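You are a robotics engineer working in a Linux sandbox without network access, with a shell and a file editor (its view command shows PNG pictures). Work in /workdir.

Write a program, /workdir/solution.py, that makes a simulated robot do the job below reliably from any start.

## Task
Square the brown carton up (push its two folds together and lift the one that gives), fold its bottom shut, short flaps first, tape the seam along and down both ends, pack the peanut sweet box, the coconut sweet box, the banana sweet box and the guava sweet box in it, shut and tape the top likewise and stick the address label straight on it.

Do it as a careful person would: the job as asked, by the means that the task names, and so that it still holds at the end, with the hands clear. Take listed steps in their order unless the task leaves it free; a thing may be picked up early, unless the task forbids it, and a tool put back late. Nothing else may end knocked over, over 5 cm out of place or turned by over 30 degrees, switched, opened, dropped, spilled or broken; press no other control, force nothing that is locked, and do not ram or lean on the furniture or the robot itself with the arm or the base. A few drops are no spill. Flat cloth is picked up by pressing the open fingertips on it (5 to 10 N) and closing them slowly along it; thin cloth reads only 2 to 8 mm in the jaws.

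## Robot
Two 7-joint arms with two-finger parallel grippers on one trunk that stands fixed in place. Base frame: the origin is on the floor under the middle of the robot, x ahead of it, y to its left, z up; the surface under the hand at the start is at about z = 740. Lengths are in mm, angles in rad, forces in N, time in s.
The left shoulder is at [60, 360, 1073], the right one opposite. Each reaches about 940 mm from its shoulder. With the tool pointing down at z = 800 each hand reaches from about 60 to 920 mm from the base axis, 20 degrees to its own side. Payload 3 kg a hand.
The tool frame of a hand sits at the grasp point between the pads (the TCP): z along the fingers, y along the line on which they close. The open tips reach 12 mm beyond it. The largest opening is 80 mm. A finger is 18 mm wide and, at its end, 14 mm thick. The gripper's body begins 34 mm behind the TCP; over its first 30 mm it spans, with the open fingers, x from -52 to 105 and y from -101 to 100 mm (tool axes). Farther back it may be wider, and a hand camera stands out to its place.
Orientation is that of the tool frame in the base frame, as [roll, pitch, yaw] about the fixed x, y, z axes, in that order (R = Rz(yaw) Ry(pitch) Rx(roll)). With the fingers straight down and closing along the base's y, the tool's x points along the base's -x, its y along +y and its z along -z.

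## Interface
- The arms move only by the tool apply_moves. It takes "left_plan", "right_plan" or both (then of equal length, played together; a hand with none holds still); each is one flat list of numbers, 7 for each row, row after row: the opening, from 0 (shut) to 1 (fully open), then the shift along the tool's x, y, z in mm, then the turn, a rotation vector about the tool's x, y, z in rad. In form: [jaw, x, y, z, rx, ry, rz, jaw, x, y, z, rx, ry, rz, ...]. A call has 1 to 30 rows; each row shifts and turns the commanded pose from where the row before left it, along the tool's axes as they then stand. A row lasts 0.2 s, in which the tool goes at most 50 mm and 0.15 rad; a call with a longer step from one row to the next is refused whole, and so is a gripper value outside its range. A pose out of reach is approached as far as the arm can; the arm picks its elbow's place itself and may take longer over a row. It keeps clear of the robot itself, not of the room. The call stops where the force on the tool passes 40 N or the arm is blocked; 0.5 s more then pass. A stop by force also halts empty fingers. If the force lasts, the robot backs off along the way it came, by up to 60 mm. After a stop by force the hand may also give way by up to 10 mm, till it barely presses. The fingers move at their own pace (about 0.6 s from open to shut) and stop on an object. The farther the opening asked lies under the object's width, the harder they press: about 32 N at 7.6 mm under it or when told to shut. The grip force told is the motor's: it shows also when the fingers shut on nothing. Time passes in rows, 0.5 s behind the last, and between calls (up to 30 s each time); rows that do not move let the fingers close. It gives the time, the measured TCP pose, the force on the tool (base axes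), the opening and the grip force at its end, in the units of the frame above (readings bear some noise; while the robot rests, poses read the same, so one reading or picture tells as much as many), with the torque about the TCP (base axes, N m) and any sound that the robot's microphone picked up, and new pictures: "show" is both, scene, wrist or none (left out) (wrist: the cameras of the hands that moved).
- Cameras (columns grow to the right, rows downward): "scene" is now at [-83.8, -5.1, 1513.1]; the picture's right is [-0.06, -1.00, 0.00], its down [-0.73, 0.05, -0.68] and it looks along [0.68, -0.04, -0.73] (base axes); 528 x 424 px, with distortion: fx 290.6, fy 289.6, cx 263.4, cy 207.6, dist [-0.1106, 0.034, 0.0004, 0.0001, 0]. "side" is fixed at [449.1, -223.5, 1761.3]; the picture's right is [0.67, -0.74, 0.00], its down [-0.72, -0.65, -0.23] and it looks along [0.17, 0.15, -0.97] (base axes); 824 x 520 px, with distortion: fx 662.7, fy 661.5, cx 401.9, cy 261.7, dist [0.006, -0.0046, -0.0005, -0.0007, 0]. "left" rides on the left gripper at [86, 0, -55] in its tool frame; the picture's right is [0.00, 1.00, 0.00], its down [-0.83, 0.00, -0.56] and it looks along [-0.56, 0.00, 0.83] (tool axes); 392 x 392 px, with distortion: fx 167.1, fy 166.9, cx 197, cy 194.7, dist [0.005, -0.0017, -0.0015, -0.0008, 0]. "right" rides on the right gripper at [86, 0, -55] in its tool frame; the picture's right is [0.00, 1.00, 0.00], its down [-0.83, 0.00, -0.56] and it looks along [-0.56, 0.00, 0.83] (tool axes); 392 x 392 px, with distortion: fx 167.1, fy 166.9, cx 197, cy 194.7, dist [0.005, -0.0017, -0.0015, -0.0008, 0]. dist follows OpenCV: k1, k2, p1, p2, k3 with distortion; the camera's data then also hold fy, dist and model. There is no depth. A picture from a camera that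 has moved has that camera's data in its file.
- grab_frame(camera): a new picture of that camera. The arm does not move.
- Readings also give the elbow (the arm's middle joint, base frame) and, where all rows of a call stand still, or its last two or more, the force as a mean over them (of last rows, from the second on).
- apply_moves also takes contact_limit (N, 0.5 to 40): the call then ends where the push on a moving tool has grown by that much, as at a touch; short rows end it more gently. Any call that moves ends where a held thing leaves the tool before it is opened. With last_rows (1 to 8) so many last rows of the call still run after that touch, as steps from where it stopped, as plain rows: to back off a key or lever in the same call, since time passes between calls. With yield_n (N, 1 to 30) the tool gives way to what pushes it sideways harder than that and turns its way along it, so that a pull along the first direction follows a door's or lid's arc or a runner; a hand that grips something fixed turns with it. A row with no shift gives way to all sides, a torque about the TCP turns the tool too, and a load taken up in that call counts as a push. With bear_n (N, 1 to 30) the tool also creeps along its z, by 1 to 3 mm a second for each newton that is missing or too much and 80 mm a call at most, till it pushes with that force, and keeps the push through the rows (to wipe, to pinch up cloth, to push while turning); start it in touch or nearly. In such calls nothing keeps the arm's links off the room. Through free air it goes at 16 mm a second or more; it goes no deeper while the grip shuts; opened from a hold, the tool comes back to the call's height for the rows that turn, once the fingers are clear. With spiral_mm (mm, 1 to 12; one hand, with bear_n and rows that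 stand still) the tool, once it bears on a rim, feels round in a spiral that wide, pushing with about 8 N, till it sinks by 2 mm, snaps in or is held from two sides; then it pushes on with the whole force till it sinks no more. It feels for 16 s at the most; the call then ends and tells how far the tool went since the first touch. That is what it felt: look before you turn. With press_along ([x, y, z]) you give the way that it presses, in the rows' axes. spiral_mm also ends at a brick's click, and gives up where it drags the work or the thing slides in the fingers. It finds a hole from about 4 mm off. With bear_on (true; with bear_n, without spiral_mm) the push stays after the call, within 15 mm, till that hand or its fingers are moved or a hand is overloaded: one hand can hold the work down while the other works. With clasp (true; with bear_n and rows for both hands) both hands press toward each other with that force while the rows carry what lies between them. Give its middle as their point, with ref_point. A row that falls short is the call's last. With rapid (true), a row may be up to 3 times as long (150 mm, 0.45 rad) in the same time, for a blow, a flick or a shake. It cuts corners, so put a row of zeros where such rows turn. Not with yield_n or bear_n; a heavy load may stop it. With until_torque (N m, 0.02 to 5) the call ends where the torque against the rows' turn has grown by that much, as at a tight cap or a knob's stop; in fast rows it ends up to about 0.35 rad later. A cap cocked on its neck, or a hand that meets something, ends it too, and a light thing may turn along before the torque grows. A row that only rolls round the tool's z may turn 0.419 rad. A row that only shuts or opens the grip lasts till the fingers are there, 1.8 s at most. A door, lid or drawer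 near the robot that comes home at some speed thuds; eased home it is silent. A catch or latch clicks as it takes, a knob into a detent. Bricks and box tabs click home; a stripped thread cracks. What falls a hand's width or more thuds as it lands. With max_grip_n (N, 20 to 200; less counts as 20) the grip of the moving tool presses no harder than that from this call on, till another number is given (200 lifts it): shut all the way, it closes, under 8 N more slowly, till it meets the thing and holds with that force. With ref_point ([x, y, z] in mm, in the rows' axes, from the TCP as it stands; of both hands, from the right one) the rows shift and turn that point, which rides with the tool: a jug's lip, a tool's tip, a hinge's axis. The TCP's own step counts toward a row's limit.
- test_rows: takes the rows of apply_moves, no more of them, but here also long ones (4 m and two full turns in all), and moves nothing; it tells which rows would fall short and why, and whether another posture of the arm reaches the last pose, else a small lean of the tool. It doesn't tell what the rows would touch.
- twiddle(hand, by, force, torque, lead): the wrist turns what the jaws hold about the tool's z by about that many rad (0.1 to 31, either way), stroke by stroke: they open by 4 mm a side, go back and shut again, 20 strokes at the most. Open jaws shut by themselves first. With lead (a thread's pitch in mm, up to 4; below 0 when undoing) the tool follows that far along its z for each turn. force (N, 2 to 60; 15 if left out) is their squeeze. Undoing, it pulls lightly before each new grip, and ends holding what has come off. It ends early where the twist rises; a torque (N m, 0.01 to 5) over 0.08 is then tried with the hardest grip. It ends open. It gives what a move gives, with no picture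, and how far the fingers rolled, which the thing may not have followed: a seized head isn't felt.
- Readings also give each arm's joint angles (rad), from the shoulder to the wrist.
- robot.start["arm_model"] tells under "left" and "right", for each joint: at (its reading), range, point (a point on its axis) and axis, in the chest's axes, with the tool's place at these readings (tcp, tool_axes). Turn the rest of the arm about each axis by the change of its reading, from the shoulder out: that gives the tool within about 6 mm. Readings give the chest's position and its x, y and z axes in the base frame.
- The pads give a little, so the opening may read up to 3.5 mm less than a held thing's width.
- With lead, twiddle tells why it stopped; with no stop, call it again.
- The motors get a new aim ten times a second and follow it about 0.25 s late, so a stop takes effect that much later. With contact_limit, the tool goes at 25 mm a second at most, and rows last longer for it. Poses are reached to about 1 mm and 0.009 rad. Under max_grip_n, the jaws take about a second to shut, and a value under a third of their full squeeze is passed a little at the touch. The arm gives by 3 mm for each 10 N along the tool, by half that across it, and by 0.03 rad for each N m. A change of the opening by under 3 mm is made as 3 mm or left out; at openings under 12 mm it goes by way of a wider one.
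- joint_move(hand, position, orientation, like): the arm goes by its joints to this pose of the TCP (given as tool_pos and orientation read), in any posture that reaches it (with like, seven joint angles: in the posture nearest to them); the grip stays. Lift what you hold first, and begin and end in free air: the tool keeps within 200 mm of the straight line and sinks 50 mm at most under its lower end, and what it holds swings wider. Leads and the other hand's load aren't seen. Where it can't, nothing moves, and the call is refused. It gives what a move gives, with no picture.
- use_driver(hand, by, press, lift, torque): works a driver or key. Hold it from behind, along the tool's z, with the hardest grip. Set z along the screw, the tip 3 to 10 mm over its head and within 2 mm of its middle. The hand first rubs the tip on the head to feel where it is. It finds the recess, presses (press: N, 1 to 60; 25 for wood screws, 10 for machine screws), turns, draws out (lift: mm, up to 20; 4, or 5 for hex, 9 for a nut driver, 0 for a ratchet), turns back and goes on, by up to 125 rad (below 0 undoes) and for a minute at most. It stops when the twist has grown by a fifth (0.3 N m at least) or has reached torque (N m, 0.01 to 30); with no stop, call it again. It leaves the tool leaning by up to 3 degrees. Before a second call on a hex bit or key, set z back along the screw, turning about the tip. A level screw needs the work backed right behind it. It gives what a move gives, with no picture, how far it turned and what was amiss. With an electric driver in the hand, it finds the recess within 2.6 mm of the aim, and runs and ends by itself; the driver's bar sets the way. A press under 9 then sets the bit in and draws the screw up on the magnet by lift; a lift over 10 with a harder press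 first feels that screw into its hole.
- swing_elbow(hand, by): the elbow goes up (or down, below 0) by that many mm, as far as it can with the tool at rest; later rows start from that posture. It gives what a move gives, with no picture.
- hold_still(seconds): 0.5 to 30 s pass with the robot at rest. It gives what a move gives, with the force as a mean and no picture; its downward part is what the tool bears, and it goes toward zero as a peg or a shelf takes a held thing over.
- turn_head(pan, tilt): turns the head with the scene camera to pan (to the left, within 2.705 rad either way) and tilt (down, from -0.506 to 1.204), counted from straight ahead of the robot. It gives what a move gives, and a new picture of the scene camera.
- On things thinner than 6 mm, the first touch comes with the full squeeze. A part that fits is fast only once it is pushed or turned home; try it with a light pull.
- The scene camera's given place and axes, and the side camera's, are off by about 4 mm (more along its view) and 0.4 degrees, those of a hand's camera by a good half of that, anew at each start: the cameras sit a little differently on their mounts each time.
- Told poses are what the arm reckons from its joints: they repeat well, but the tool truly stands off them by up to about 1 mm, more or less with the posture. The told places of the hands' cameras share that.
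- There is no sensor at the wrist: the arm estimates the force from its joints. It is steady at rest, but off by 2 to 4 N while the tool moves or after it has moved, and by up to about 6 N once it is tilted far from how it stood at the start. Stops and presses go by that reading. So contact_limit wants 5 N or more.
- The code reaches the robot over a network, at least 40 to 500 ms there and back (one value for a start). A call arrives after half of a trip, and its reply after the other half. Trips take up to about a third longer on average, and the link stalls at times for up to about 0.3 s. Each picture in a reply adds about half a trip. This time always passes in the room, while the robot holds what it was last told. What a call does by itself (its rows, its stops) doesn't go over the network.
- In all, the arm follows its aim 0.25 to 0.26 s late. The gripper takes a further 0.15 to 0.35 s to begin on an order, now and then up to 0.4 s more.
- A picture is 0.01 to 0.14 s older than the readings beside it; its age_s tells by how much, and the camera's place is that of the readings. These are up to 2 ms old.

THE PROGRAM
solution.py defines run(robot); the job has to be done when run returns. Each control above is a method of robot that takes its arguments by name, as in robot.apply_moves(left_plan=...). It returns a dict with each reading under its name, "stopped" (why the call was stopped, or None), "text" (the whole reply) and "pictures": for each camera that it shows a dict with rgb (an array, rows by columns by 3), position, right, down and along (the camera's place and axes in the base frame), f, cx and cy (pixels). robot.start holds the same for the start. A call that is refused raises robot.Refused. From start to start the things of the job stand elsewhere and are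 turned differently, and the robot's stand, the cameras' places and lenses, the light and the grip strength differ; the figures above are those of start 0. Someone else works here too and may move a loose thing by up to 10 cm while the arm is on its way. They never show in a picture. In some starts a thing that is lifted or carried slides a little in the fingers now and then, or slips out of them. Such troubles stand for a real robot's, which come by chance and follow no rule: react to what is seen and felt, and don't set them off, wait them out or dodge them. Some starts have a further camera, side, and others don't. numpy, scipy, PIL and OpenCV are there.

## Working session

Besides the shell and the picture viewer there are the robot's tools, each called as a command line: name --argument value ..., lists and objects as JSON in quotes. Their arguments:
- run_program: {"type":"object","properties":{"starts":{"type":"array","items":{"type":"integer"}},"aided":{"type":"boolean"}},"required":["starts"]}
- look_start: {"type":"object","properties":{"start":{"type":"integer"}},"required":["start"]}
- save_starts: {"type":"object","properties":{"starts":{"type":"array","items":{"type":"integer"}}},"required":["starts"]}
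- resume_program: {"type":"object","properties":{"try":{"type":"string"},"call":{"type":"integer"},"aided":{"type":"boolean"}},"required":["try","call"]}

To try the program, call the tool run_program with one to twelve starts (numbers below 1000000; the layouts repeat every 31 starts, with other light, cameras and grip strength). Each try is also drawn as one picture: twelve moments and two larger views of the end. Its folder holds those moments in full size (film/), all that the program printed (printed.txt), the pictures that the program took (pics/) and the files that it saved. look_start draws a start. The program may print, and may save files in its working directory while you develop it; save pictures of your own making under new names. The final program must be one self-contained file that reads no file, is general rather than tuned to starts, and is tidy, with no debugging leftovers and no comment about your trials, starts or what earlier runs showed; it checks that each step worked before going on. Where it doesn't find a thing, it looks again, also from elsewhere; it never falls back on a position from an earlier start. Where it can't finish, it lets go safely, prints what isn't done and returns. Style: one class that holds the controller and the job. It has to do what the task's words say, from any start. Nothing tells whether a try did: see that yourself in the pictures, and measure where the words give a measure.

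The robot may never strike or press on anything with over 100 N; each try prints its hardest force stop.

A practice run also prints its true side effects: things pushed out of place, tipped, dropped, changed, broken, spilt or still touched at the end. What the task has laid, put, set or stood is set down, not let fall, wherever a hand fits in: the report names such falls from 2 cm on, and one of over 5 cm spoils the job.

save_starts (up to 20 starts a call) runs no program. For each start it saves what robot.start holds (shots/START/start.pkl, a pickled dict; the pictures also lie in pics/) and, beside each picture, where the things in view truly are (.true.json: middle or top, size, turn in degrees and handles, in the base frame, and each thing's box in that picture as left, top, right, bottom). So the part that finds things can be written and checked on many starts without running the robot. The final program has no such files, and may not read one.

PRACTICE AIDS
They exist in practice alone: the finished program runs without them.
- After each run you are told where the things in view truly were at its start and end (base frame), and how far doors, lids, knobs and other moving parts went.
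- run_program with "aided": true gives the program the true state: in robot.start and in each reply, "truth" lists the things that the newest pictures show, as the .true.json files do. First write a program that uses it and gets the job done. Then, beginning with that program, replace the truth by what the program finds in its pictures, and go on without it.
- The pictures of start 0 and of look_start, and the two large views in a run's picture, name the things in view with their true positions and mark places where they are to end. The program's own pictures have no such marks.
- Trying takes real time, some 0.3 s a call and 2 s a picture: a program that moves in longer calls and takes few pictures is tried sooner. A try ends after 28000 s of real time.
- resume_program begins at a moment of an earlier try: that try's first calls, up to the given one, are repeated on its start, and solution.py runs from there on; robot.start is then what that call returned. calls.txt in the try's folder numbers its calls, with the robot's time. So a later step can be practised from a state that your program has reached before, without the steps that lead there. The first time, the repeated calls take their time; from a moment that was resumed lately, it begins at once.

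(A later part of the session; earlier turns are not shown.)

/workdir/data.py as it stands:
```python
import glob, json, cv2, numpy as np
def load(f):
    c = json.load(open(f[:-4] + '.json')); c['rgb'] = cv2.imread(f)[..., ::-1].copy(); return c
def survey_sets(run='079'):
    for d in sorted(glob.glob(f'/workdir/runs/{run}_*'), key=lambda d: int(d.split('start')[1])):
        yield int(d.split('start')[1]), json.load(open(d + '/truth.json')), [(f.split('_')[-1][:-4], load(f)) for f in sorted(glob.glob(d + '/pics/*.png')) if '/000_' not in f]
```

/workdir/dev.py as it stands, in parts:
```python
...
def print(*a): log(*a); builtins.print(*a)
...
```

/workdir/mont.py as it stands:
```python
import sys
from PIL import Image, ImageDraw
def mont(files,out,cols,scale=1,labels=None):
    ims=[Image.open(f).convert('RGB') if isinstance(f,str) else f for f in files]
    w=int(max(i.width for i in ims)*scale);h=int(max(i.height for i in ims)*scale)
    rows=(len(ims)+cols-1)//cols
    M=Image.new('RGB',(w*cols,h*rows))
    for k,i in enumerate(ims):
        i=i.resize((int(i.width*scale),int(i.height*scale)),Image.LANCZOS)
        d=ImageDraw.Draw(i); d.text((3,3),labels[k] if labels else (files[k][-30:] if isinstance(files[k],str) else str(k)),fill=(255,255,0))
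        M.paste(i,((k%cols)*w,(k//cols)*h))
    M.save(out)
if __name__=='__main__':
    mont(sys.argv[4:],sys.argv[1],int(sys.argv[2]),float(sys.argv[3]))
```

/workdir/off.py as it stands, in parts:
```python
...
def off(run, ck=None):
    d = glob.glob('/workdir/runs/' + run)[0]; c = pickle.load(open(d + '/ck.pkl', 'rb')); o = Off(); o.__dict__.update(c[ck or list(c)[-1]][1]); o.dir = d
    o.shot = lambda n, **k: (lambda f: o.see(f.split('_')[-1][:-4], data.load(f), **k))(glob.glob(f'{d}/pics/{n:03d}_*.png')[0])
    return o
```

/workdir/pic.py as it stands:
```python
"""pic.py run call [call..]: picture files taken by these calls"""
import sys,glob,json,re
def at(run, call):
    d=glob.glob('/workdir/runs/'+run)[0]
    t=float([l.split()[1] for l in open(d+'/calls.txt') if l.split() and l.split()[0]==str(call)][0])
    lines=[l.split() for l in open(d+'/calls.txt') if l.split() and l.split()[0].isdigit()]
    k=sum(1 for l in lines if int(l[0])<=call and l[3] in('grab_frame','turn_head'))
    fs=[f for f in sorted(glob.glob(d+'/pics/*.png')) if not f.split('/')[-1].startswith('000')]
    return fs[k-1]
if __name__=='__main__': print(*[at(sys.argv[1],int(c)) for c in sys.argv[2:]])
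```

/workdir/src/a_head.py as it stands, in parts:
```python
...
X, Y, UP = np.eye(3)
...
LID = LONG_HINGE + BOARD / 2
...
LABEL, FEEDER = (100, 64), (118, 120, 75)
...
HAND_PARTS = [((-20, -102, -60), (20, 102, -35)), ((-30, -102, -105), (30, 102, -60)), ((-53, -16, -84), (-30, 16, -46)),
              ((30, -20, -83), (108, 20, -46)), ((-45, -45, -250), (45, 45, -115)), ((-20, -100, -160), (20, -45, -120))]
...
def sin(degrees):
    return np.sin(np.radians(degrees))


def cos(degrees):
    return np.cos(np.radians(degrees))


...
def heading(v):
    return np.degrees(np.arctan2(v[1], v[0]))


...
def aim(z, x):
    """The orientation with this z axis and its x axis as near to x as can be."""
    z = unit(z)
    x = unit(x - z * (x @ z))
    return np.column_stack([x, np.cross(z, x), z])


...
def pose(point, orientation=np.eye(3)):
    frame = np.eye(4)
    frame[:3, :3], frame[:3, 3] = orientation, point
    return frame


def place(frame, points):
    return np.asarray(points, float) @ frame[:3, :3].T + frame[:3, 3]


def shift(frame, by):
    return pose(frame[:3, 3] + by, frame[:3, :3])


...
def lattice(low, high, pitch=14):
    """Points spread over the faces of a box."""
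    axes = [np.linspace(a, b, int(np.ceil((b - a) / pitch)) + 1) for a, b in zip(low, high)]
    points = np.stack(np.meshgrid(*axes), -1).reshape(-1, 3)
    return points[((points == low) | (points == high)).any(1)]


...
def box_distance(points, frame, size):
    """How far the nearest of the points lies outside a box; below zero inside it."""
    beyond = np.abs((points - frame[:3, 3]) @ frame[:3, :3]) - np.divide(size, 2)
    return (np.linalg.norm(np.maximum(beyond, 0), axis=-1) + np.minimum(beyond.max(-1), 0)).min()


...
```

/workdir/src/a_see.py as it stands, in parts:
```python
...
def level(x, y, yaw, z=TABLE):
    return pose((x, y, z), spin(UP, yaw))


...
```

```bash
cd /workdir; grep -v -E "see (peanut|coco|bana|guava|label)|^    (left|right)" runs/101_start106/out.txt | sed -n '/STEP tape/,$p' | cut -c1-190 | head -50; awk '$1>=325 && $1<=440' runs/101_start106/moves.txt | cut -c1-200
```

```text
STEP tape call 323 t 514
  #326 see gun True 0.93 [ 771.2 -688.7] 5.6 err [0.2 0.3] -0.4
  #329 see gun True 0.95 [ 771.8 -688.7] 5.6 err [0.8 0.3] -0.4
  #334 confirm:737<drag:866 gun [-0.9  0.3  0.5] 0.99
TROUBLE 338 bear:505<press:523 stopped in row 2 (right hand): the force on the tool passed its limit at 40 N 
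  MOVED red tape gun [ 772. -689.  769.]@539.6 -> [ 770. -722.  769.]@542.1 yaw 6.0 tilt 0
  #353 see gun True 0.95 [ 769.3 -722.4] 5.8 err [ 0.3 -0.4] -0.2
  #357 confirm:737<grip_gun:1136 gun [-0.3 -0.2  0.2] 0.94
  #360 confirm:737<grip_gun:1138 gun [ 7.  -1.1 -0.6] 0.89
  MOVED red tape gun [ 769. -722.  769.]@559.8 -> [ 728. -669.  769.]@563.7 yaw 6.0 tilt 0
  #371 see gun True 0.94 [ 728.9 -668.9] 5.5 err [0.9 0.1] -0.5
  #378 fit_carton:773<fit_carton:1666 card [ 553.6 -211.1   -0.9   54.3   55.1   94.    88. ] 0.91
      err [ 0.6 -2.6  0.7] 0.4 th=90 kB=51 kt=1 fB=51 ft=1 lB=87 rB=87 rt=0
  #391 confirm:737<grip_gun:1136 gun [-2.1 -0.4  0.2] 0.98
  #394 confirm:737<grip_gun:1138 gun [-0.2 -0.7  0. ] 0.99
  #415 gun_has_slid:1231<take_gun:1216 handle [-0.2 -0.2 -0.2] 0.98
  #416 gun up in_gun [-39.6 -17.5   7. ] centre [-0.8 -0.3 -0.5] handle [-93.7 -17.5  -1.3] droop -0.5 37.6
TROUBLE 418 run_tape:1268<run_tape:1686 stopped in row 13 (right hand): the force on the tool passed its limit at 40 N 
  #425 gun_has_slid:1231<put_gun_down:1238 handle [147.3 118.  -73.7] -1.00
  #454 fit_carton:773<fit_carton:1666 card [ 549.6 -210.7   -0.8   55.7   56.6   94.9   87. ] 0.92
      err [ 1.3 -1.7  0.8] 0.2 th=90 kB=52 kt=1 fB=52 ft=1 lB=87 rB=87
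  #457 see gun False 0.00 [ 728.9 -668.9] 5.5 
  #461 see gun False -0.37 [ 728.9 -668.9] 5.5 
  #463 see gun False -0.33 [ 728.9 -668.9] 5.5 
  #465 see gun False -0.41 [ 728.9 -668.9] 5.5 
  #470 see gun False -1.00 [ 728.9 -668.9] 5.5 
  #475 see gun False -0.77 [ 728.9 -668.9] 5.5 
  #480 see gun False -0.72 [ 728.9 -668.9] 5.5 
  #485 see gun False -0.49 [ 728.9 -668.9] 5.5 
  #491 see gun True 0.53 [ 987.1 -139.6] 24.9 
  #494 see gun False 0.00 [ 987.1 -139.6] 24.9 err [84.1 48.4] 19.9
  #498 see gun False -0.37 [ 987.1 -139.6] 24.9 err [84.1 48.4] 19.9
  #500 see gun False -0.34 [ 987.1 -139.6] 24.9 err [84.1 48.4] 19.9
  #502 see gun False -0.36 [ 987.1 -139.6] 24.9 err [84.1 48.4] 19.9
  #507 see gun False -0.74 [ 987.1 -139.6] 24.9 err [84.1 48.4] 19.9
  #512 see gun False -0.78 [ 987.1 -139.6] 24.9 err [84.1 48.4] 19.9
  #517 see gun False -0.67 [ 987.1 -139.6] 24.9 err [84.1 48.4] 19.9
  #522 see gun False -0.47 [ 987.1 -139.6] 24.9 err [84.1 48.4] 19.9
  #527 see gun True 0.55 [ 990.3 -137.7] 25.1 err [87.3 50.3] 20.1
  #530 see gun False 0.00 [ 990.3 -137.7] 25.1 err [87.3 50.3] 20.1
  #534 see gun False -0.37 [ 990.3 -137.7] 25.1 err [87.3 50.3] 20.1
  #536 see gun False -0.38 [ 990.3 -137.7] 25.1 err [87.3 50.3] 20.1
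  #538 see gun False -0.42 [ 990.3 -137.7] 25.1 err [87.3 50.3] 20.1
  #543 see gun False -0.73 [ 990.3 -137.7] 25.1 err [87.3 50.3] 20.1
  #548 see gun False -0.78 [ 990.3 -137.7] 25.1 err [87.3 50.3] 20.1
  #553 see gun False -0.67 [ 990.3 -137.7] 25.1 err [87.3 50.3] 20.1
  #558 see gun False -0.50 [ 990.3 -137.7] 25.1 err [87.3 50.3] 20.1
  #563 see gun False 0.50 [ 990.3 -137.7] 25.1 err [87.3 50.3] 20.1
  #568 see gun False 0.39 [ 990.3 -137.7] 25.1 err [87.3 50.3] 20.1
  #573 see gun False -0.40 [ 990.3 -137.7] 25.1 err [87.3 50.3] 20.1
325 t=520 look_at:693<find:723 r[ 752 -679 1045] F[0.1 0.6 1.2] g80.0 
328 t=522 look_at:693<find:723 r[ 749 -678 1046] F[0.9 0.7 0.8] g80.0 
331 t=526 drag:863<pull_clear:893 r[ 812 -678  871] F[-0.1  0.   1.5] g15.8 
333 t=529 drag:864<pull_clear:893 r[ 812 -676  816] F[0.6 0.7 2.7] g15.8 
336 t=532 bear:505<press:523 r[ 812 -678  813] F[0.8 0.9 2.8] g15.8 
338 t=533 bear:505<press:523 r[ 812 -677  812] F[ 1.3 -0.1  3.2] g15.8 
340 t=535 bear:505<press:523 r[ 812 -677  812] F[ 0.3 -1.2  5.9] g15.6 
342 t=537 bear:505<press:523 r[ 812 -676  811] F[-0.8  0.4  9.6] g15.6 
344 t=538 bear:505<press:523 r[ 813 -676  811] F[-1.6  0.9 12.6] g15.6 
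346 t=540 bear:505<press:523 r[ 813 -676  812] F[-0.8  0.6 13.7] g15.6 
348 t=542 bear:505<drag:869 r[ 810 -710  811] F[-0.4  6.8 12.8] g16.0 
350 t=545 drag:870<pull_clear:893 r[ 808 -711  883] F[-0.5 -0.3  1.2] g15.8 
352 t=548 look_at:693<find:723 r[ 747 -712 1045] F[ 0.1 -0.3  1.9] g79.6 
356 t=553 grip_gun:1135<slide_gun:1163 r[ 731 -744  820] F[0.2 1.9 2.2] g47.6 
359 t=557 grip_gun:1137<slide_gun:1163 r[ 731 -743  776] F[-1.7  1.6  2.9] g47.6 
362 t=560 grip_gun:1140<slide_gun:1163 r[ 731 -743  776] F[-1.3  1.7  2.9] g22.0 
364 t=564 slide_gun:1164<bring_gun:1176 r[ 690 -689  776] F[ 0.5 -0.1  2.3] g22.0 
366 t=566 release_gun:1144<slide_gun:1165 r[ 690 -690  776] F[ 0.3 -0.1  1.6] g48.0 
368 t=568 release_gun:1145<slide_gun:1165 r[ 689 -690  835] F[0.  1.7 2.1] g48.0 
370 t=572 look_at:693<find:723 r[ 741 -675 1047] F[-0.7 -0.6  1.5] g80.0 
373 t=576 park:535<carton_views:758 r[ 429 -460 1060] F[-0.2  0.   1. ] g80.0 
376 t=582 carton_views:759<carton_views:1627 l[ 481  -16 1141] F[ 0.3  0.8 -1.1] g47.6 r[ 482 -405 1140] F[-0.7  0.1  0.5] g80.0 
380 t=587 park:535<fetch_gun:1189 r[ 430 -460 1059] F[ 0.4 -0.8  2.8] g80.0 
382 t=591 hold_seam:1123<tape:1296 l[ 494 -210 1002] F[0.3 2.6 1.5] g79.6 
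384 t=594 hold_seam:1125<tape:1296 l[ 495 -210  945] F[0.8 0.9 9.6] g79.4 
386 t=599 hold_seam:1126<tape:1296 l[ 495 -210  943] F[-0.1  0.6  4.6] g24.0 
388 t=601 hold_seam:1127<tape:1296 l[ 495 -210  932] F[-2.2  1.3 12. ] g23.0 
390 t=606 grip_gun:1135<take_gun:1210 r[ 690 -689  821] F[0.2 1.3 3.1] g48.0 
393 t=609 grip_gun:1137<take_gun:1210 r[ 690 -689  776] F[ 1.  -1.1  1.5] g48.0 
396 t=612 grip_gun:1140<take_gun:1210 r[ 690 -689  776] F[0.  0.3 1.4] g22.0 
400 t=623 take_gun:1213<take_gun:1683 r[ 632 -476  942] F[ 1.1 -1.9 -5.6] g22.0 
402 t=625 bear:505<press:523 r[ 632 -476  940] F[ 1.2 -1.6 -5.6] g22.0 
404 t=627 bear:505<press:523 r[ 632 -476  938] F[ 1.9 -1.3 -4.7] g22.0 
406 t=628 bear:505<press:523 r[ 632 -476  936] F[ 1.4 -1.6 -4.5] g22.0 
408 t=629 bear:505<press:523 r[ 632 -476  934] F[ 1.  -1.3 -4.4] g22.0 
410 t=631 bear:505<press:523 r[ 632 -476  933] F[ 1.1 -1.9 -2. ] g22.0 
412 t=632 bear:505<press:523 r[ 632 -476  933] F[ 1.4 -2.4  1.6] g22.0 
414 t=635 take_gun:1215<take_gun:1683 r[ 632 -477 1145] F[ 1.5 -1.3 -7.5] g22.0 
418 t=640 run_tape:1268<run_tape:1686 r[ 694 -219 1059] F[ 1.7 -1.7 -0.9] g24.0 thud
420 t=642 retreat:551<persist:1567 l[ 495 -212  938] F[0.4 1.4 5.8] g39.6 
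422 t=644 <lambda>:547<retreat:551 l[ 488 -210  971] F[ 1.5  1.3 -0.2] g40.0 
424 t=646 <lambda>:548<retreat:551 l[ 487 -210 1006] F[ 0.9  1.  -1.4] g40.0 
427 t=649 put_gun_down:1241<retreat:551 r[ 694 -219 1134] F[-0.2 -2.  -3.5] g0.0 
429 t=652 put_gun_down:1242<retreat:551 r[ 632 -476  967] F[ 0.5 -3.  -0.8] g0.0 
433 t=663 put_gun_down:1243<retreat:551 r[ 691 -689  776] F[0.3 0.  2.2] g0.0 
435 t=666 release_gun:1144<put_gun_down:1245 r[ 691 -689  776] F[0.5 0.  2.4] g48.2 
437 t=668 release_gun:1145<put_gun_down:1245 r[ 691 -689  835] F[-0.7 -0.3  1.2] g48.2 
439 t=672 park:535<put_gun_down:1246 r[ 430 -460 1059] F[-0.6  0.3  0.9] g48.2 
```

```bash
cd /workdir; d=runs/101_start106; grep -E "^41[6-9] |^42[0-5] " $d/log.txt | cut -c1-420; sed -n '416,422p' $d/calls.txt | cut -c1-200; ls $d/pics | grep png | awk -F_ '$1>430' | head -20 | tr '\n' ' '; ls $d; ls $d/film
```

```text
416 t=None l None FNone gNone qNone | r None FNone gNone qNone  
418 t=639.9 l [495.0, -211.3, 935.2] F[-0.4, 2.8, 5.5] g23.6 q[0.913, 0.606, 0.04, 1.583, -0.213, 0.853, 1.058] | r [694.0, -219.5, 1059.8] F[1.7, -1.7, -0.9] g24.0 q[-0.431, 0.651, 0.368, 1.744, 1.489, 1.698, 0.66] thud stopped in row 13 (right hand): the force on the tool passed its limit at 40 N (the readings are from after the stop); the commanded pose is now the measured one
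420 t=642.5 l [495.2, -212.2, 938.0] F[0.4, 1.4, 5.8] g39.6 q[0.913, 0.604, 0.04, 1.58, -0.213, 0.857, 1.056] | r [693.8, -219.5, 1060.0] F[1.7, -1.6, -0.9] g24.0 q[-0.431, 0.651, 0.368, 1.744, 1.489, 1.698, 0.66]  
422 t=644.4 l [488.1, -210.3, 971.6] F[1.5, 1.3, -0.2] g40.0 q[0.916, 0.545, 0.045, 1.585, -0.206, 0.913, 1.052] | r [693.9, -219.6, 1059.9] F[1.6, -1.5, -1.0] g24.0 q[-0.431, 0.651, 0.368, 1.744, 1.489, 1.698, 0.66]  
424 t=646.0 l [487.7, -210.5, 1006.1] F[0.9, 1.0, -1.4] g40.0 q[0.915, 0.508, 0.052, 1.553, -0.199, 0.983, 1.04] | r [694.0, -219.6, 1059.8] F[1.8, -1.8, -1.2] g24.0 q[-0.431, 0.651, 0.368, 1.744, 1.489, 1.696, 0.66]  
425 t=None l None FNone gNone qNone | r None FNone gNone qNone  
416 635.6 s grab_frame
417 636.2 s test_rows
418 639.9 s apply_moves
419 640.3 s test_rows
420 642.5 s apply_moves
421 642.9 s test_rows
422 644.4 s apply_moves
435_right.png 438_right.png 460_right.png 461_right.png 470_right.png 500_left.png 501_right.png 504_right.png 507_scene.png 508_scene.png 509_scene.png 510_scene.png 511_scene.png 512_scene.png 515_left.png 520_left.png 525_left.png 530_left.png 535_right.png 542_right.png calls.txt
ck.pkl
film
film.png
log.txt
moves.txt
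out.txt
pics
printed.txt
solution.py
00_0s.png
01_125s.png
02_500s.png
03_703s.png
04_806s.png
05_909s.png
06_963s.png
07_1011s.png
08_1105s.png
09_1154s.png
10_1159s.png
11_1231s.png
```

```bash
cd /workdir; d=runs/101_start106; python3 mont.py v/m.png 3 1 $d/pics/435_right.png $d/pics/460_right.png $d/pics/461_right.png $d/pics/507_scene.png $d/pics/542_right.png $d/film/04_806s.png; tail -5 $d/printed.txt | cut -c1-600
```

```text
[square_up #52 set_down:1405 stopped in row 12 (left hand): the held thing left the tool] [tape #338 bear:505 stopped in row 2 (right hand): the force on the tool passed its limit at 40] [tape #418 run_tape:1268 stopped in row 13 (right hand): the force on the tool passed its limit at 4] [tape #578 search:716 not found: gun] [tape #650 search:716 not found: gun] [tape #722 search:716 not found: gun] [tape #830 search:716 not found: gun] FAILED tape
```

View /workdir/v/m.png

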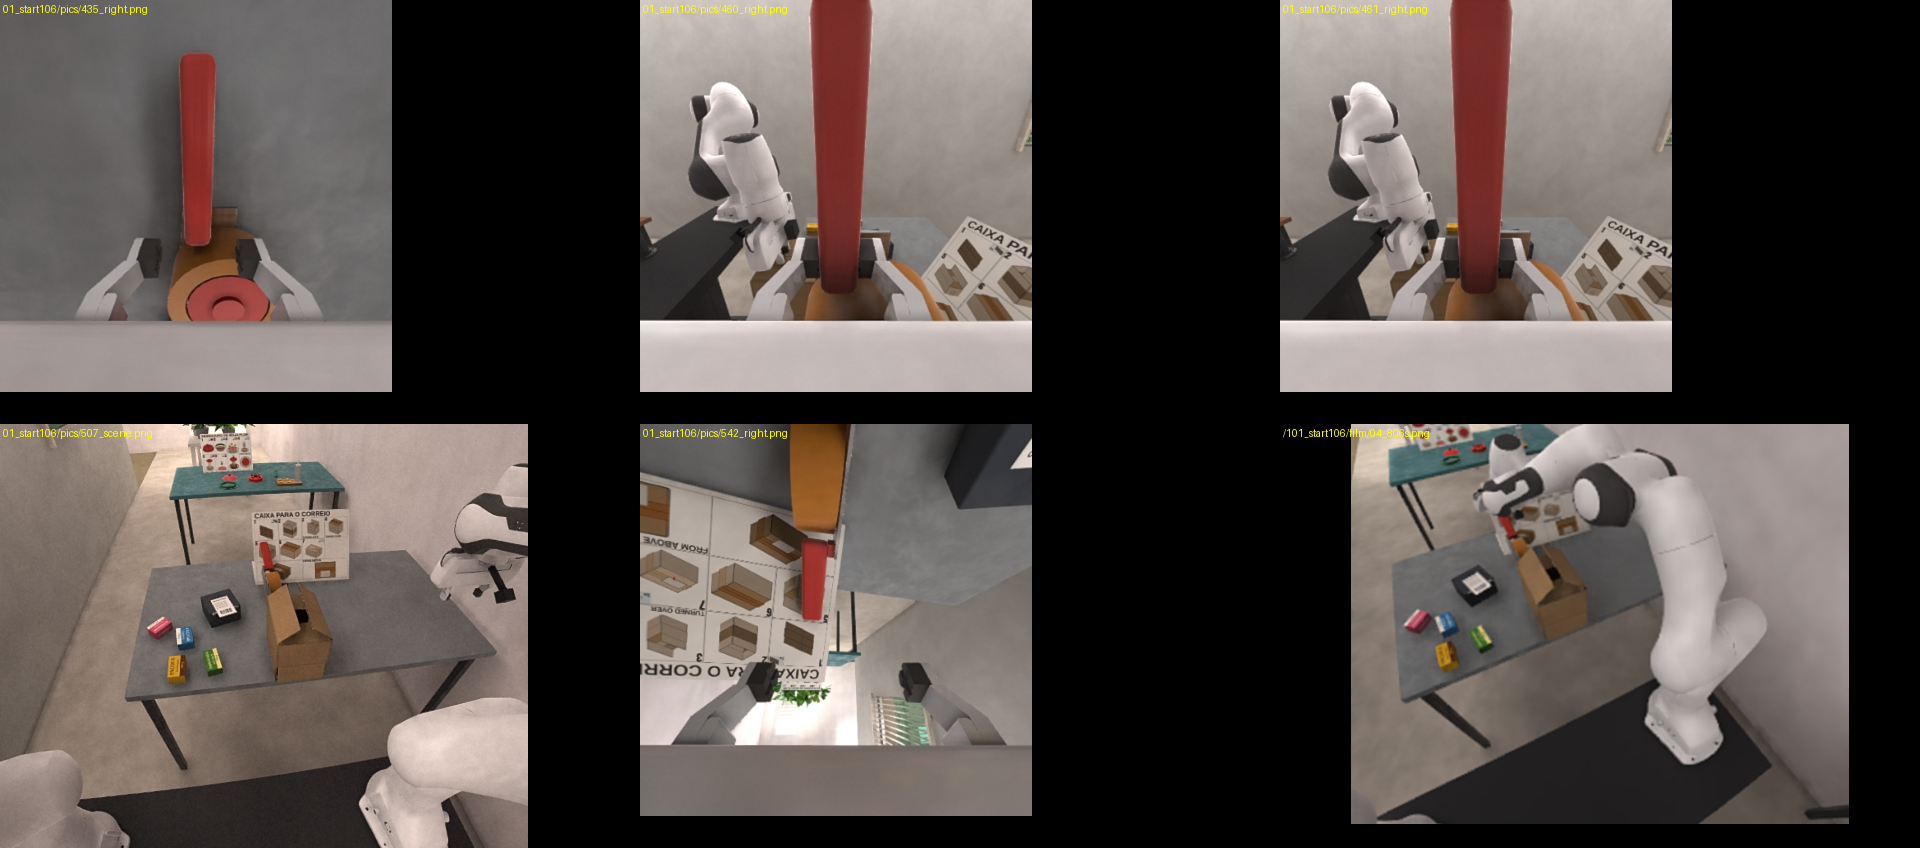

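```bash
cd /workdir; d=runs/101_start107; grep -v -E "see (peanut|coco|bana|guava)|^    (right)" $d/out.txt | sed -n '/STEP lay_label/,$p' | cut -c1-190 | head -14; awk '$1>=722 && $1<=745' $d/moves.txt | cut -c1-200; echo; awk '$1>=38 && $1<=52' $d/moves.txt | cut -c1-200; grep -E "TROUBLE 4|#4[0-9] " $d/out.txt | cut -c1-200; python3 pic.py 101_start107 733;  python3 pic.py 101_start107 43
```

```text
STEP lay_label call 727 t 1000
  #730 see label True 0.89 [818.5  -0.1] 11.0 err [-0.5 -0.1] 0.0
  #733 confirm:737<take_label:1494 white [ 0.6  1.1 -0.4] 0.91
TROUBLE 735 take_label:1495<lay_label:1504 stopped in row 4 (left hand): the force on the tool changed by as much as was asked; the commanded pose now lies on the row's line, as far along as
    left [745.2 -14.6 831.2] [1.105, 1.075, -0.766, 1.539, -0.89, 0.173, 0.346]
  #756 fit_carton:773<fit_carton:1666 card [ 610.3 -147.7    0.2  114.5  144.   140.2   91.1] 0.93
      err [ 1.4 -1.7  0.5] 0.3 th=90 kB=90 kt=90 fB=90 ft=90 lB=90 lt=90 rt=90
  #759 see label True 0.88 [818.    0.3] 11.3 err [-1.   0.3] 0.3
  #762 confirm:737<take_label:1494 white [ 1.3  0.1 -0.6] 0.91
TROUBLE 764 take_label:1495<lay_label:1504 stopped in row 4 (left hand): the force on the tool changed by as much as was asked; the commanded pose now lies on the row's line, as far along as
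    left [745.  -15.  830.8] [1.103, 1.073, -0.764, 1.538, -0.908, 0.173, 0.365]
  #785 fit_carton:773<fit_carton:1666 card [ 611.  -146.9   -0.5   98.6   93.2   88.3   87.8] 0.93
      err [ 1.  -2.4  0.5] 0.4 th=90 kB=90 kt=90 fB=90 ft=90 lB=90 lt=90 rt=90
  #788 see label True 0.88 [817.8   0.2] 11.2 err [-1.2  0.2] 0.2
723 t=996 look_at:693<find:723 r[ 727 -621 1048] F[ 1.3  1.2 -1.4] g80.0 
726 t=999 park:535<return_gun:1193 r[ 431 -460 1059] F[-0.3  1.3 -0.8] g80.0 
729 t=1002 look_at:693<find:723 l[ 762   27 1084] F[-2.4  0.8 -0.7] g79.8 
732 t=1006 take_label:1493<lay_label:1504 l[742 -14 833] F[-3.3 -0.8 -2.6] g23.8 
735 t=1008 take_label:1495<lay_label:1504 l[745 -14 831] F[-2.9  0.9  0.4] g23.8 
737 t=1009 retreat:551<persist:1567 l[745 -14 831] F[-2.1 -0.2  0. ] g39.8 
739 t=1011 <lambda>:547<retreat:551 l[713 -21 853] F[-4.   0.3 -2. ] g39.8 
741 t=1013 <lambda>:548<retreat:551 l[713 -21 999] F[-2.3  0.2 -2. ] g39.8 
743 t=1015 retreat:551<persist:1567 r[ 430 -460 1059] F[-0.8  1.7 -0.3] g80.0 
745 t=1016 <lambda>:547<retreat:551 r[ 430 -459 1100] F[-0.5  1.7 -1.5] g80.0 

39 t=41 look_at:693<find:723 l[ 560 -103 1035] F[-1.6 -0.6 -1.4] g80.0 
42 t=44 take_sweet:1392<set_aside:1426 l[546 -88 848] F[-2.8  1.7 -0.9] g73.9 
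45 t=48 take_sweet:1394<set_aside:1426 l[547 -88 790] F[-1.2  1.7  2.2] g73.9 
47 t=48 retreat:551<persist:1567 l[547 -87 790] F[-0.6  0.   1.6] g80.0 
49 t=50 <lambda>:547<retreat:551 l[546 -87 829] F[-1.3 -0.3 -0.9] g79.8 
51 t=53 <lambda>:548<retreat:551 l[547 -87 999] F[ 0.   1.8 -0.4] g79.8 
  #40 see coconut True 0.85 [560.9  36.1] 105.1 err [-0.1  1.1] 0.1
  #40 see banana True 0.90 [715.6 -68.8] 50.8 err [0.6 1.2] -0.2
  #40 see guava True 0.94 [675.8 130.8] 1.6 err [-0.2  0.8] 0.6
  #40 see peanut True 0.88 [549.  -94.3] 115.3 err [-0.   0.7] 0.3
  #43 confirm:737<take_sweet:1393 peanut [-0.2 -0.5  0.1] 0.88
TROUBLE 45 take_sweet:1394<set_aside:1426 stopped in row 9 (left hand): the force on the tool changed by as much as was asked; the commanded pose now lies on the row's line, as far along as the tool g
TROUBLE 47 retreat:551<persist:1567 stopped in row 1 (left hand): the force on the tool passed its limit at 40 N 
[square_up #45 take_sweet:1394 stopped in row 9 (left hand): the force on the tool changed by as much as w] [square_up #47 retreat:551 stopped in row 1 (left hand): the force on the tool passed its li
/workdir/runs/101_start107/pics/787_left.png
/workdir/runs/101_start107/pics/049_left.png
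```

```bash
cd /workdir; grep MOVED runs/101_start107/out.txt | head -3; d=runs/101_start109; grep -v -E "see (peanut|bana|guava)|^    (right|left)" $d/out.txt | sed -n '/STEP coconut/,$p' | cut -c1-190 | head -24; awk '$1>=505 && $1<=530' $d/moves.txt | cut -c1-200; cat sim.py; cat simall.sh; cat /tmp/m4.py; cat exp/full.py
```

```text
  MOVED peanut sweet box [549. -95. 759.]@None -> [612. -85. 759.]@47.5 yaw -61.0 tilt 0
  MOVED peanut sweet box [556. 175. 820.]@88.7 -> [556. 175. 759.]@91.0 yaw 0.0 tilt 0
  MOVED coconut sweet box [656. 251. 816.]@112.8 -> [657. 250. 757.]@115.1 yaw -45.0 tilt 0
STEP coconut call 497 t 646
  #500 see coconut True 0.94 [582.5 213.6] 8.6 err [-0.5 -0.4] 0.6
  #503 confirm:737<take_sweet:1393 coconut [-0.8  0.4  0.2] 0.92
  #506 confirm:737<take_sweet:1395 coconut [-0.2 -0.1  0.1] 0.86
  #515 fit_carton:773<fit_carton:1666 card [ 572.2 -195.9    0.7  -57.9  -42.5    8.     2.5] 0.95
      err [2.7 0.9 0.5] -0.2 th=90 kB=90 kt=-43 fB=90 ft=-42 lt=0 rt=-2
  MOVED coconut sweet box [582. 214. 867.]@None -> [565. -34. 757.]@672.2 yaw -97.0 tilt 0
TROUBLE 517 put_sweet:1449<pack:1475 stopped in row 19 (left hand): the held thing left the tool
  #537 fit_carton:773<fit_carton:1666 card [ 570.4 -198.7    1.1  -44.7  -42.    13.1    2.5] 0.91
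      err [ 0.9 -1.9  0.5] 0.2 th=90 kB=90 kt=-43 fB=90 ft=-42 lt=0 rt=-2
  #540 lies_inside:1462<lies_inside:1690 coconut [ 621.4 -347.1   35.1] -0.79
    [('pea', [56.0, -2.0, 766.0], -1.0, 0)]
  #543 see coconut False 0.36 [582.5 213.6] 8.6 err [ 17.5 247.6] 15.6
  #547 see coconut True 0.92 [572.3 -30.7] 82.4 err [7.3 3.3] -0.6
  #550 see coconut True 0.88 [566.3 -35.5] 83.1 err [ 1.3 -1.5] 0.1
  #553 see coconut True 0.86 [566.4 -35.2] 83.4 err [ 1.4 -1.2] 0.4
TROUBLE 553 drag:863<pull_clear:893 the left hand would meet the flaps
  #574 fit_carton:773<fit_carton:1666 card [ 570.3 -199.6    0.9  -44.3  -40.9   10.1    3. ] 0.91
      err [ 0.8 -2.8  0.5] 0.1 th=90 kB=90 kt=-43 fB=90 ft=-42 lt=0 rt=-2
  #577 see coconut True 0.87 [566.3 -35.1] 82.9 err [ 1.3 -1.1] -0.1
  #580 see coconut True 0.87 [566.8 -35. ] 82.4 err [ 1.8 -1. ] -0.6
TROUBLE 580 drag:863<pull_clear:893 the left hand would meet the flaps
  #600 fit_carton:773<fit_carton:1666 card [ 569.5 -198.9    0.9  -44.9  -42.     7.7    2.2] 0.91
      err [-0.  -2.1  0.5] 0.0 th=90 kB=90 kt=-43 fB=90 ft=-42 lt=0 rt=-2
505 t=656 take_sweet:1394<pack:1472 l[611 219 773] F[-3.3  1.6 -1.2] g77.1 
508 t=658 take_sweet:1396<pack:1472 l[611 219 774] F[-3.4  1.6 -1.1] g54.1 
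510 t=661 take_sweet:1400<pack:1472 l[611 218 883] F[-2.   0.6 -1.3] g54.1 
512 t=664 park:535<carton_views:758 r[ 429 -460 1059] F[0.4 1.2 0.1] g48.0 
514 t=667 carton_views:759<carton_views:1627 r[ 502 -392 1141] F[-0.9 -0.3 -1.6] g48.0 
517 t=672 put_sweet:1449<pack:1475 l[ 563  -29 1019] F[-3.5  1.  -1.9] g9.0 thud
519 t=674 retreat:551<persist:1567 l[ 563  -29 1019] F[-3.9  0.9 -1.8] g25.0 
521 t=675 <lambda>:547<retreat:551 l[ 564  -29 1059] F[-0.5  0.9 -2.1] g25.0 
523 t=676 <lambda>:548<retreat:551 l[ 564  -29 1059] F[-0.7  0.9 -2.3] g25.0 
525 t=678 retreat:551<persist:1567 r[ 501 -393 1141] F[-1.4 -0.2 -0.3] g64.0 
527 t=679 <lambda>:547<retreat:551 r[ 494 -413 1174] F[-2.   0.3 -0.3] g64.0 
529 t=680 <lambda>:548<retreat:551 r[ 494 -413 1174] F[-2.1  0.3 -0.2] g64.0 
"""kinematic dry runs of src/*.py with truth for perception: exec(open('sim.py').read())"""
import glob, pickle, sys, time, builtins, re
SRC = ''.join(open(f).read() for f in sorted(glob.glob('/workdir/src/*.py')))
SRC = re.sub(r"raise Trouble\(f?'the (folds are not|carton does not open|flap is not|flaps are not|handle of|carton is not between|label is not between|\{name\} sweet box is not between|tape does not).*", 'pass', SRC)
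exec(SRC)
np.set_printoptions(suppress=True, precision=1, linewidth=200)
from mock import Mock
import kin
LAY = pickle.load(open('/workdir/layouts.pkl', 'rb'))
say = builtins.print
def print(*a): pass
class Sim(CartonPacker):
    def __init__(s, lay=None, verbose=False):
        super().__init__(Mock(verbose=verbose)); s.true = {}; s.lay = lay
        if lay:
            s.true = {n: level(*lay[n], TABLE + SWEETS[n][2] / 2) for n in SWEETS}
            s.true.update(flat=level(*lay['flat']), gun=level(*lay['gun'], GUN_HEIGHT), label=level(*lay['label'], TABLE + 75))
    def calibrate(s, *a, **k): pass
    confirm = gun_has_slid = calibrate
    def press(s, hand, force, reach, spare=()): s.nudge(hand, -8 * UP, spare=spare); return s.target[hand][2, 3]
    def lies_inside(s, name, end, base): s.look_at('left', vec(*(s.centre + end * 45 * s.along)[:2], base), 300); return True
    def find_stuck_label(s): s.look_at('left', s.centre + LID * UP, 260); return level(*s.centre[:2] + (-3, 38), 0, s.centre[2] + LID)
    def view(s, cam): return SimpleNamespace(matrix=np.zeros((3, 4)), seen=np.zeros((9, 9), np.uint8))
    def find_surroundings(s, view):
        s.edge, s.left_edge = s.lay['edge'], max(s.lay['left'], max(s.lay[n][1] for n in SWEETS) + 50)
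        s.back = s.lay['poster'] - 96 - 5
        s.things['poster'] = (pose((s.back - 20, -220, TABLE), spin(Y, 24)) @ pose((40, 0, 150)), (80, 800, 310))
    def recognise(s, name, views, *a): s.note_place(name, s.true[name]); return True
    def fit_carton(s, hands, *guesses):
        s.carton_views(hands); k = int(len(guesses) > 1 and np.allclose(s.along, X)); return k, guesses[k][1], np.array(guesses[k][2])
    def drag_carton(s, name, way, *a): super().drag_carton(name, way, *a); s.true['flat'] = way[-1]
    def note_place(s, name, frame):
        super().note_place(name, frame); s.true[name] = frame
    def tried(s, step):
        n = len(s.robot.bad)
        try: step()
        except Trouble as e:
            import traceback; return f'FAIL: {e} ' + '<'.join(f'{f.name}:{f.lineno}' for f in traceback.extract_tb(e.__traceback__)[-2:-1])
        bad = s.robot.bad[n:]
        return ' '.join(sorted({f'{h[0]}:{f}:{w:.2f}' for h, f, w in bad if w == max(b[2] for b in bad if b[:2] == (h, f)) and w > .02}))
#!/bin/bash
(python3 m4.py $1 $(seq 0 2 30) > /tmp/a.txt 2>&1 &  python3 m4.py $1 $(seq 1 2 29) > /tmp/b.txt 2>&1; wait); grep -hv "^ *IK" /tmp/a.txt /tmp/b.txt | sort -n | sed -E "s/'//g; s/ ?[lr]:look_at:[0-9.]+//g; s/[a-z_]+>(, |\])//g" | cut -c1-220
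import os; os.chdir('/workdir'); import sys; sys.path.insert(0,'.')
exec(open('sim.py').read())
for n in map(int,sys.argv[2:]) if len(sys.argv)>2 else range(31):
    s=Sim(LAY[n]); out=[]; t=time.time(); moved=[]
    sa=s.set_aside; s.set_aside=lambda a,b:(moved.append(a[:2]),sa(a,b))
    fs=s.free_sweet; s.free_sweet=lambda a,b:(moved.append('~'+a[:2]),fs(a,b))
    for st in s.steps()[:int(sys.argv[1])]:
        r=s.tried(st)
        if st=='choose_spots': info=f"{s.flat_spot[:2,3]} {vec(*s.spot)} room {s.room(s.reserved):.0f}"
        if r: out.append(st[:10]+'> '+r)
        if r.startswith(st+':'): break
    say(n,info,moved,out,'%.0fs'%(time.time()-t))

def run(robot):
    s = boot(robot); todo = s.named_steps(); names = [n for n, _ in todo]
    if RESUME_TROUBLE():
        s.retreat()
        if s.flaps: s.find_carton()
    s.play(todo[names.index(FROM) if FROM else 0:names.index(UNTIL) + 1 if UNTIL else None])
def RESUME_TROUBLE(): return CKNAME.startswith('trouble')
```

```bash
cd /workdir; cat > /tmp/t1.py <<'E'
exec(open('off.py').read())
o=off('101_start107','trouble3'); label=o.places['label']; ahead=label[:3,0]
orientation = aim(cos(35) * ahead - sin(35) * UP, np.cross(UP, ahead))
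pinch = pose(place(label, (13 - LABEL[0] / 2, 0, 2)) - 12 * orientation[:, 2], orientation)
box=(level(*o.centre[:2],heading(o.along),o.centre[2]),(217,157,2*LID+3.5))
for by in (10*UP-30*ahead, 7*UP-28*ahead, -25*ahead, 0*UP):
    f=shift(pinch,by); print(f[:3,3], [round(box_distance(place(f,lattice(*p,4)),*box),1) for p in HAND_PARTS])
E
python3 /tmp/t1.py; cat m4.py
```

```text
[743.105 -14.841 833.883] [np.float64(14.8), np.float64(-2.2), np.float64(-0.1), np.float64(71.6), np.float64(15.7), np.float64(-0.9)]
[745.068 -14.458 830.883] [np.float64(15.2), np.float64(-1.8), np.float64(-3.1), np.float64(71.3), np.float64(12.7), np.float64(-0.6)]
[748.012 -13.883 823.883] [np.float64(15.8), np.float64(-1.2), np.float64(-5.7), np.float64(70.8), np.float64(5.7), np.float64(0.0)]
[772.549  -9.094 823.883] [np.float64(20.7), np.float64(3.7), np.float64(3.0), np.float64(75.6), np.float64(5.7), np.float64(4.9)]
import os; os.chdir('/workdir'); import sys; sys.path.insert(0,'.')
exec(open('sim.py').read())
for n in map(int,sys.argv[2:]) if len(sys.argv)>2 else range(31):
    s=Sim(LAY[n]); out=[]; t=time.time(); moved=[]
    sa=s.set_aside; s.set_aside=lambda a:(moved.append(a[:2]),sa(a))
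    fs=s.free_sweet; s.free_sweet=lambda a:(moved.append('~'+a[:2]),fs(a))
    sg=s.slide_gun; s.slide_gun=lambda a:(moved.append('gun'),sg(a))
    for words, st in s.steps()[:int(sys.argv[1])]:
        r=s.tried(st); name=getattr(st,'__name__','pack')
        if name=='stand_up' and not r.startswith('FAIL'):
            s.robot=type(s.robot)(verbose=False); s.take(s.robot.start); s.target={h:s.measured(h) for h in HANDS}; s.carton_views(HANDS); continue
        if name=='survey': info=f"{s.flat_spot[:2,3]} {vec(*s.spot)} room {s.room(s.reserved):.0f}"
        if r: out.append(name[:10]+'> '+r)
        if r.startswith('FAIL'): break
    say(n,info,moved,out,'%.0fs'%(time.time()-t))
```

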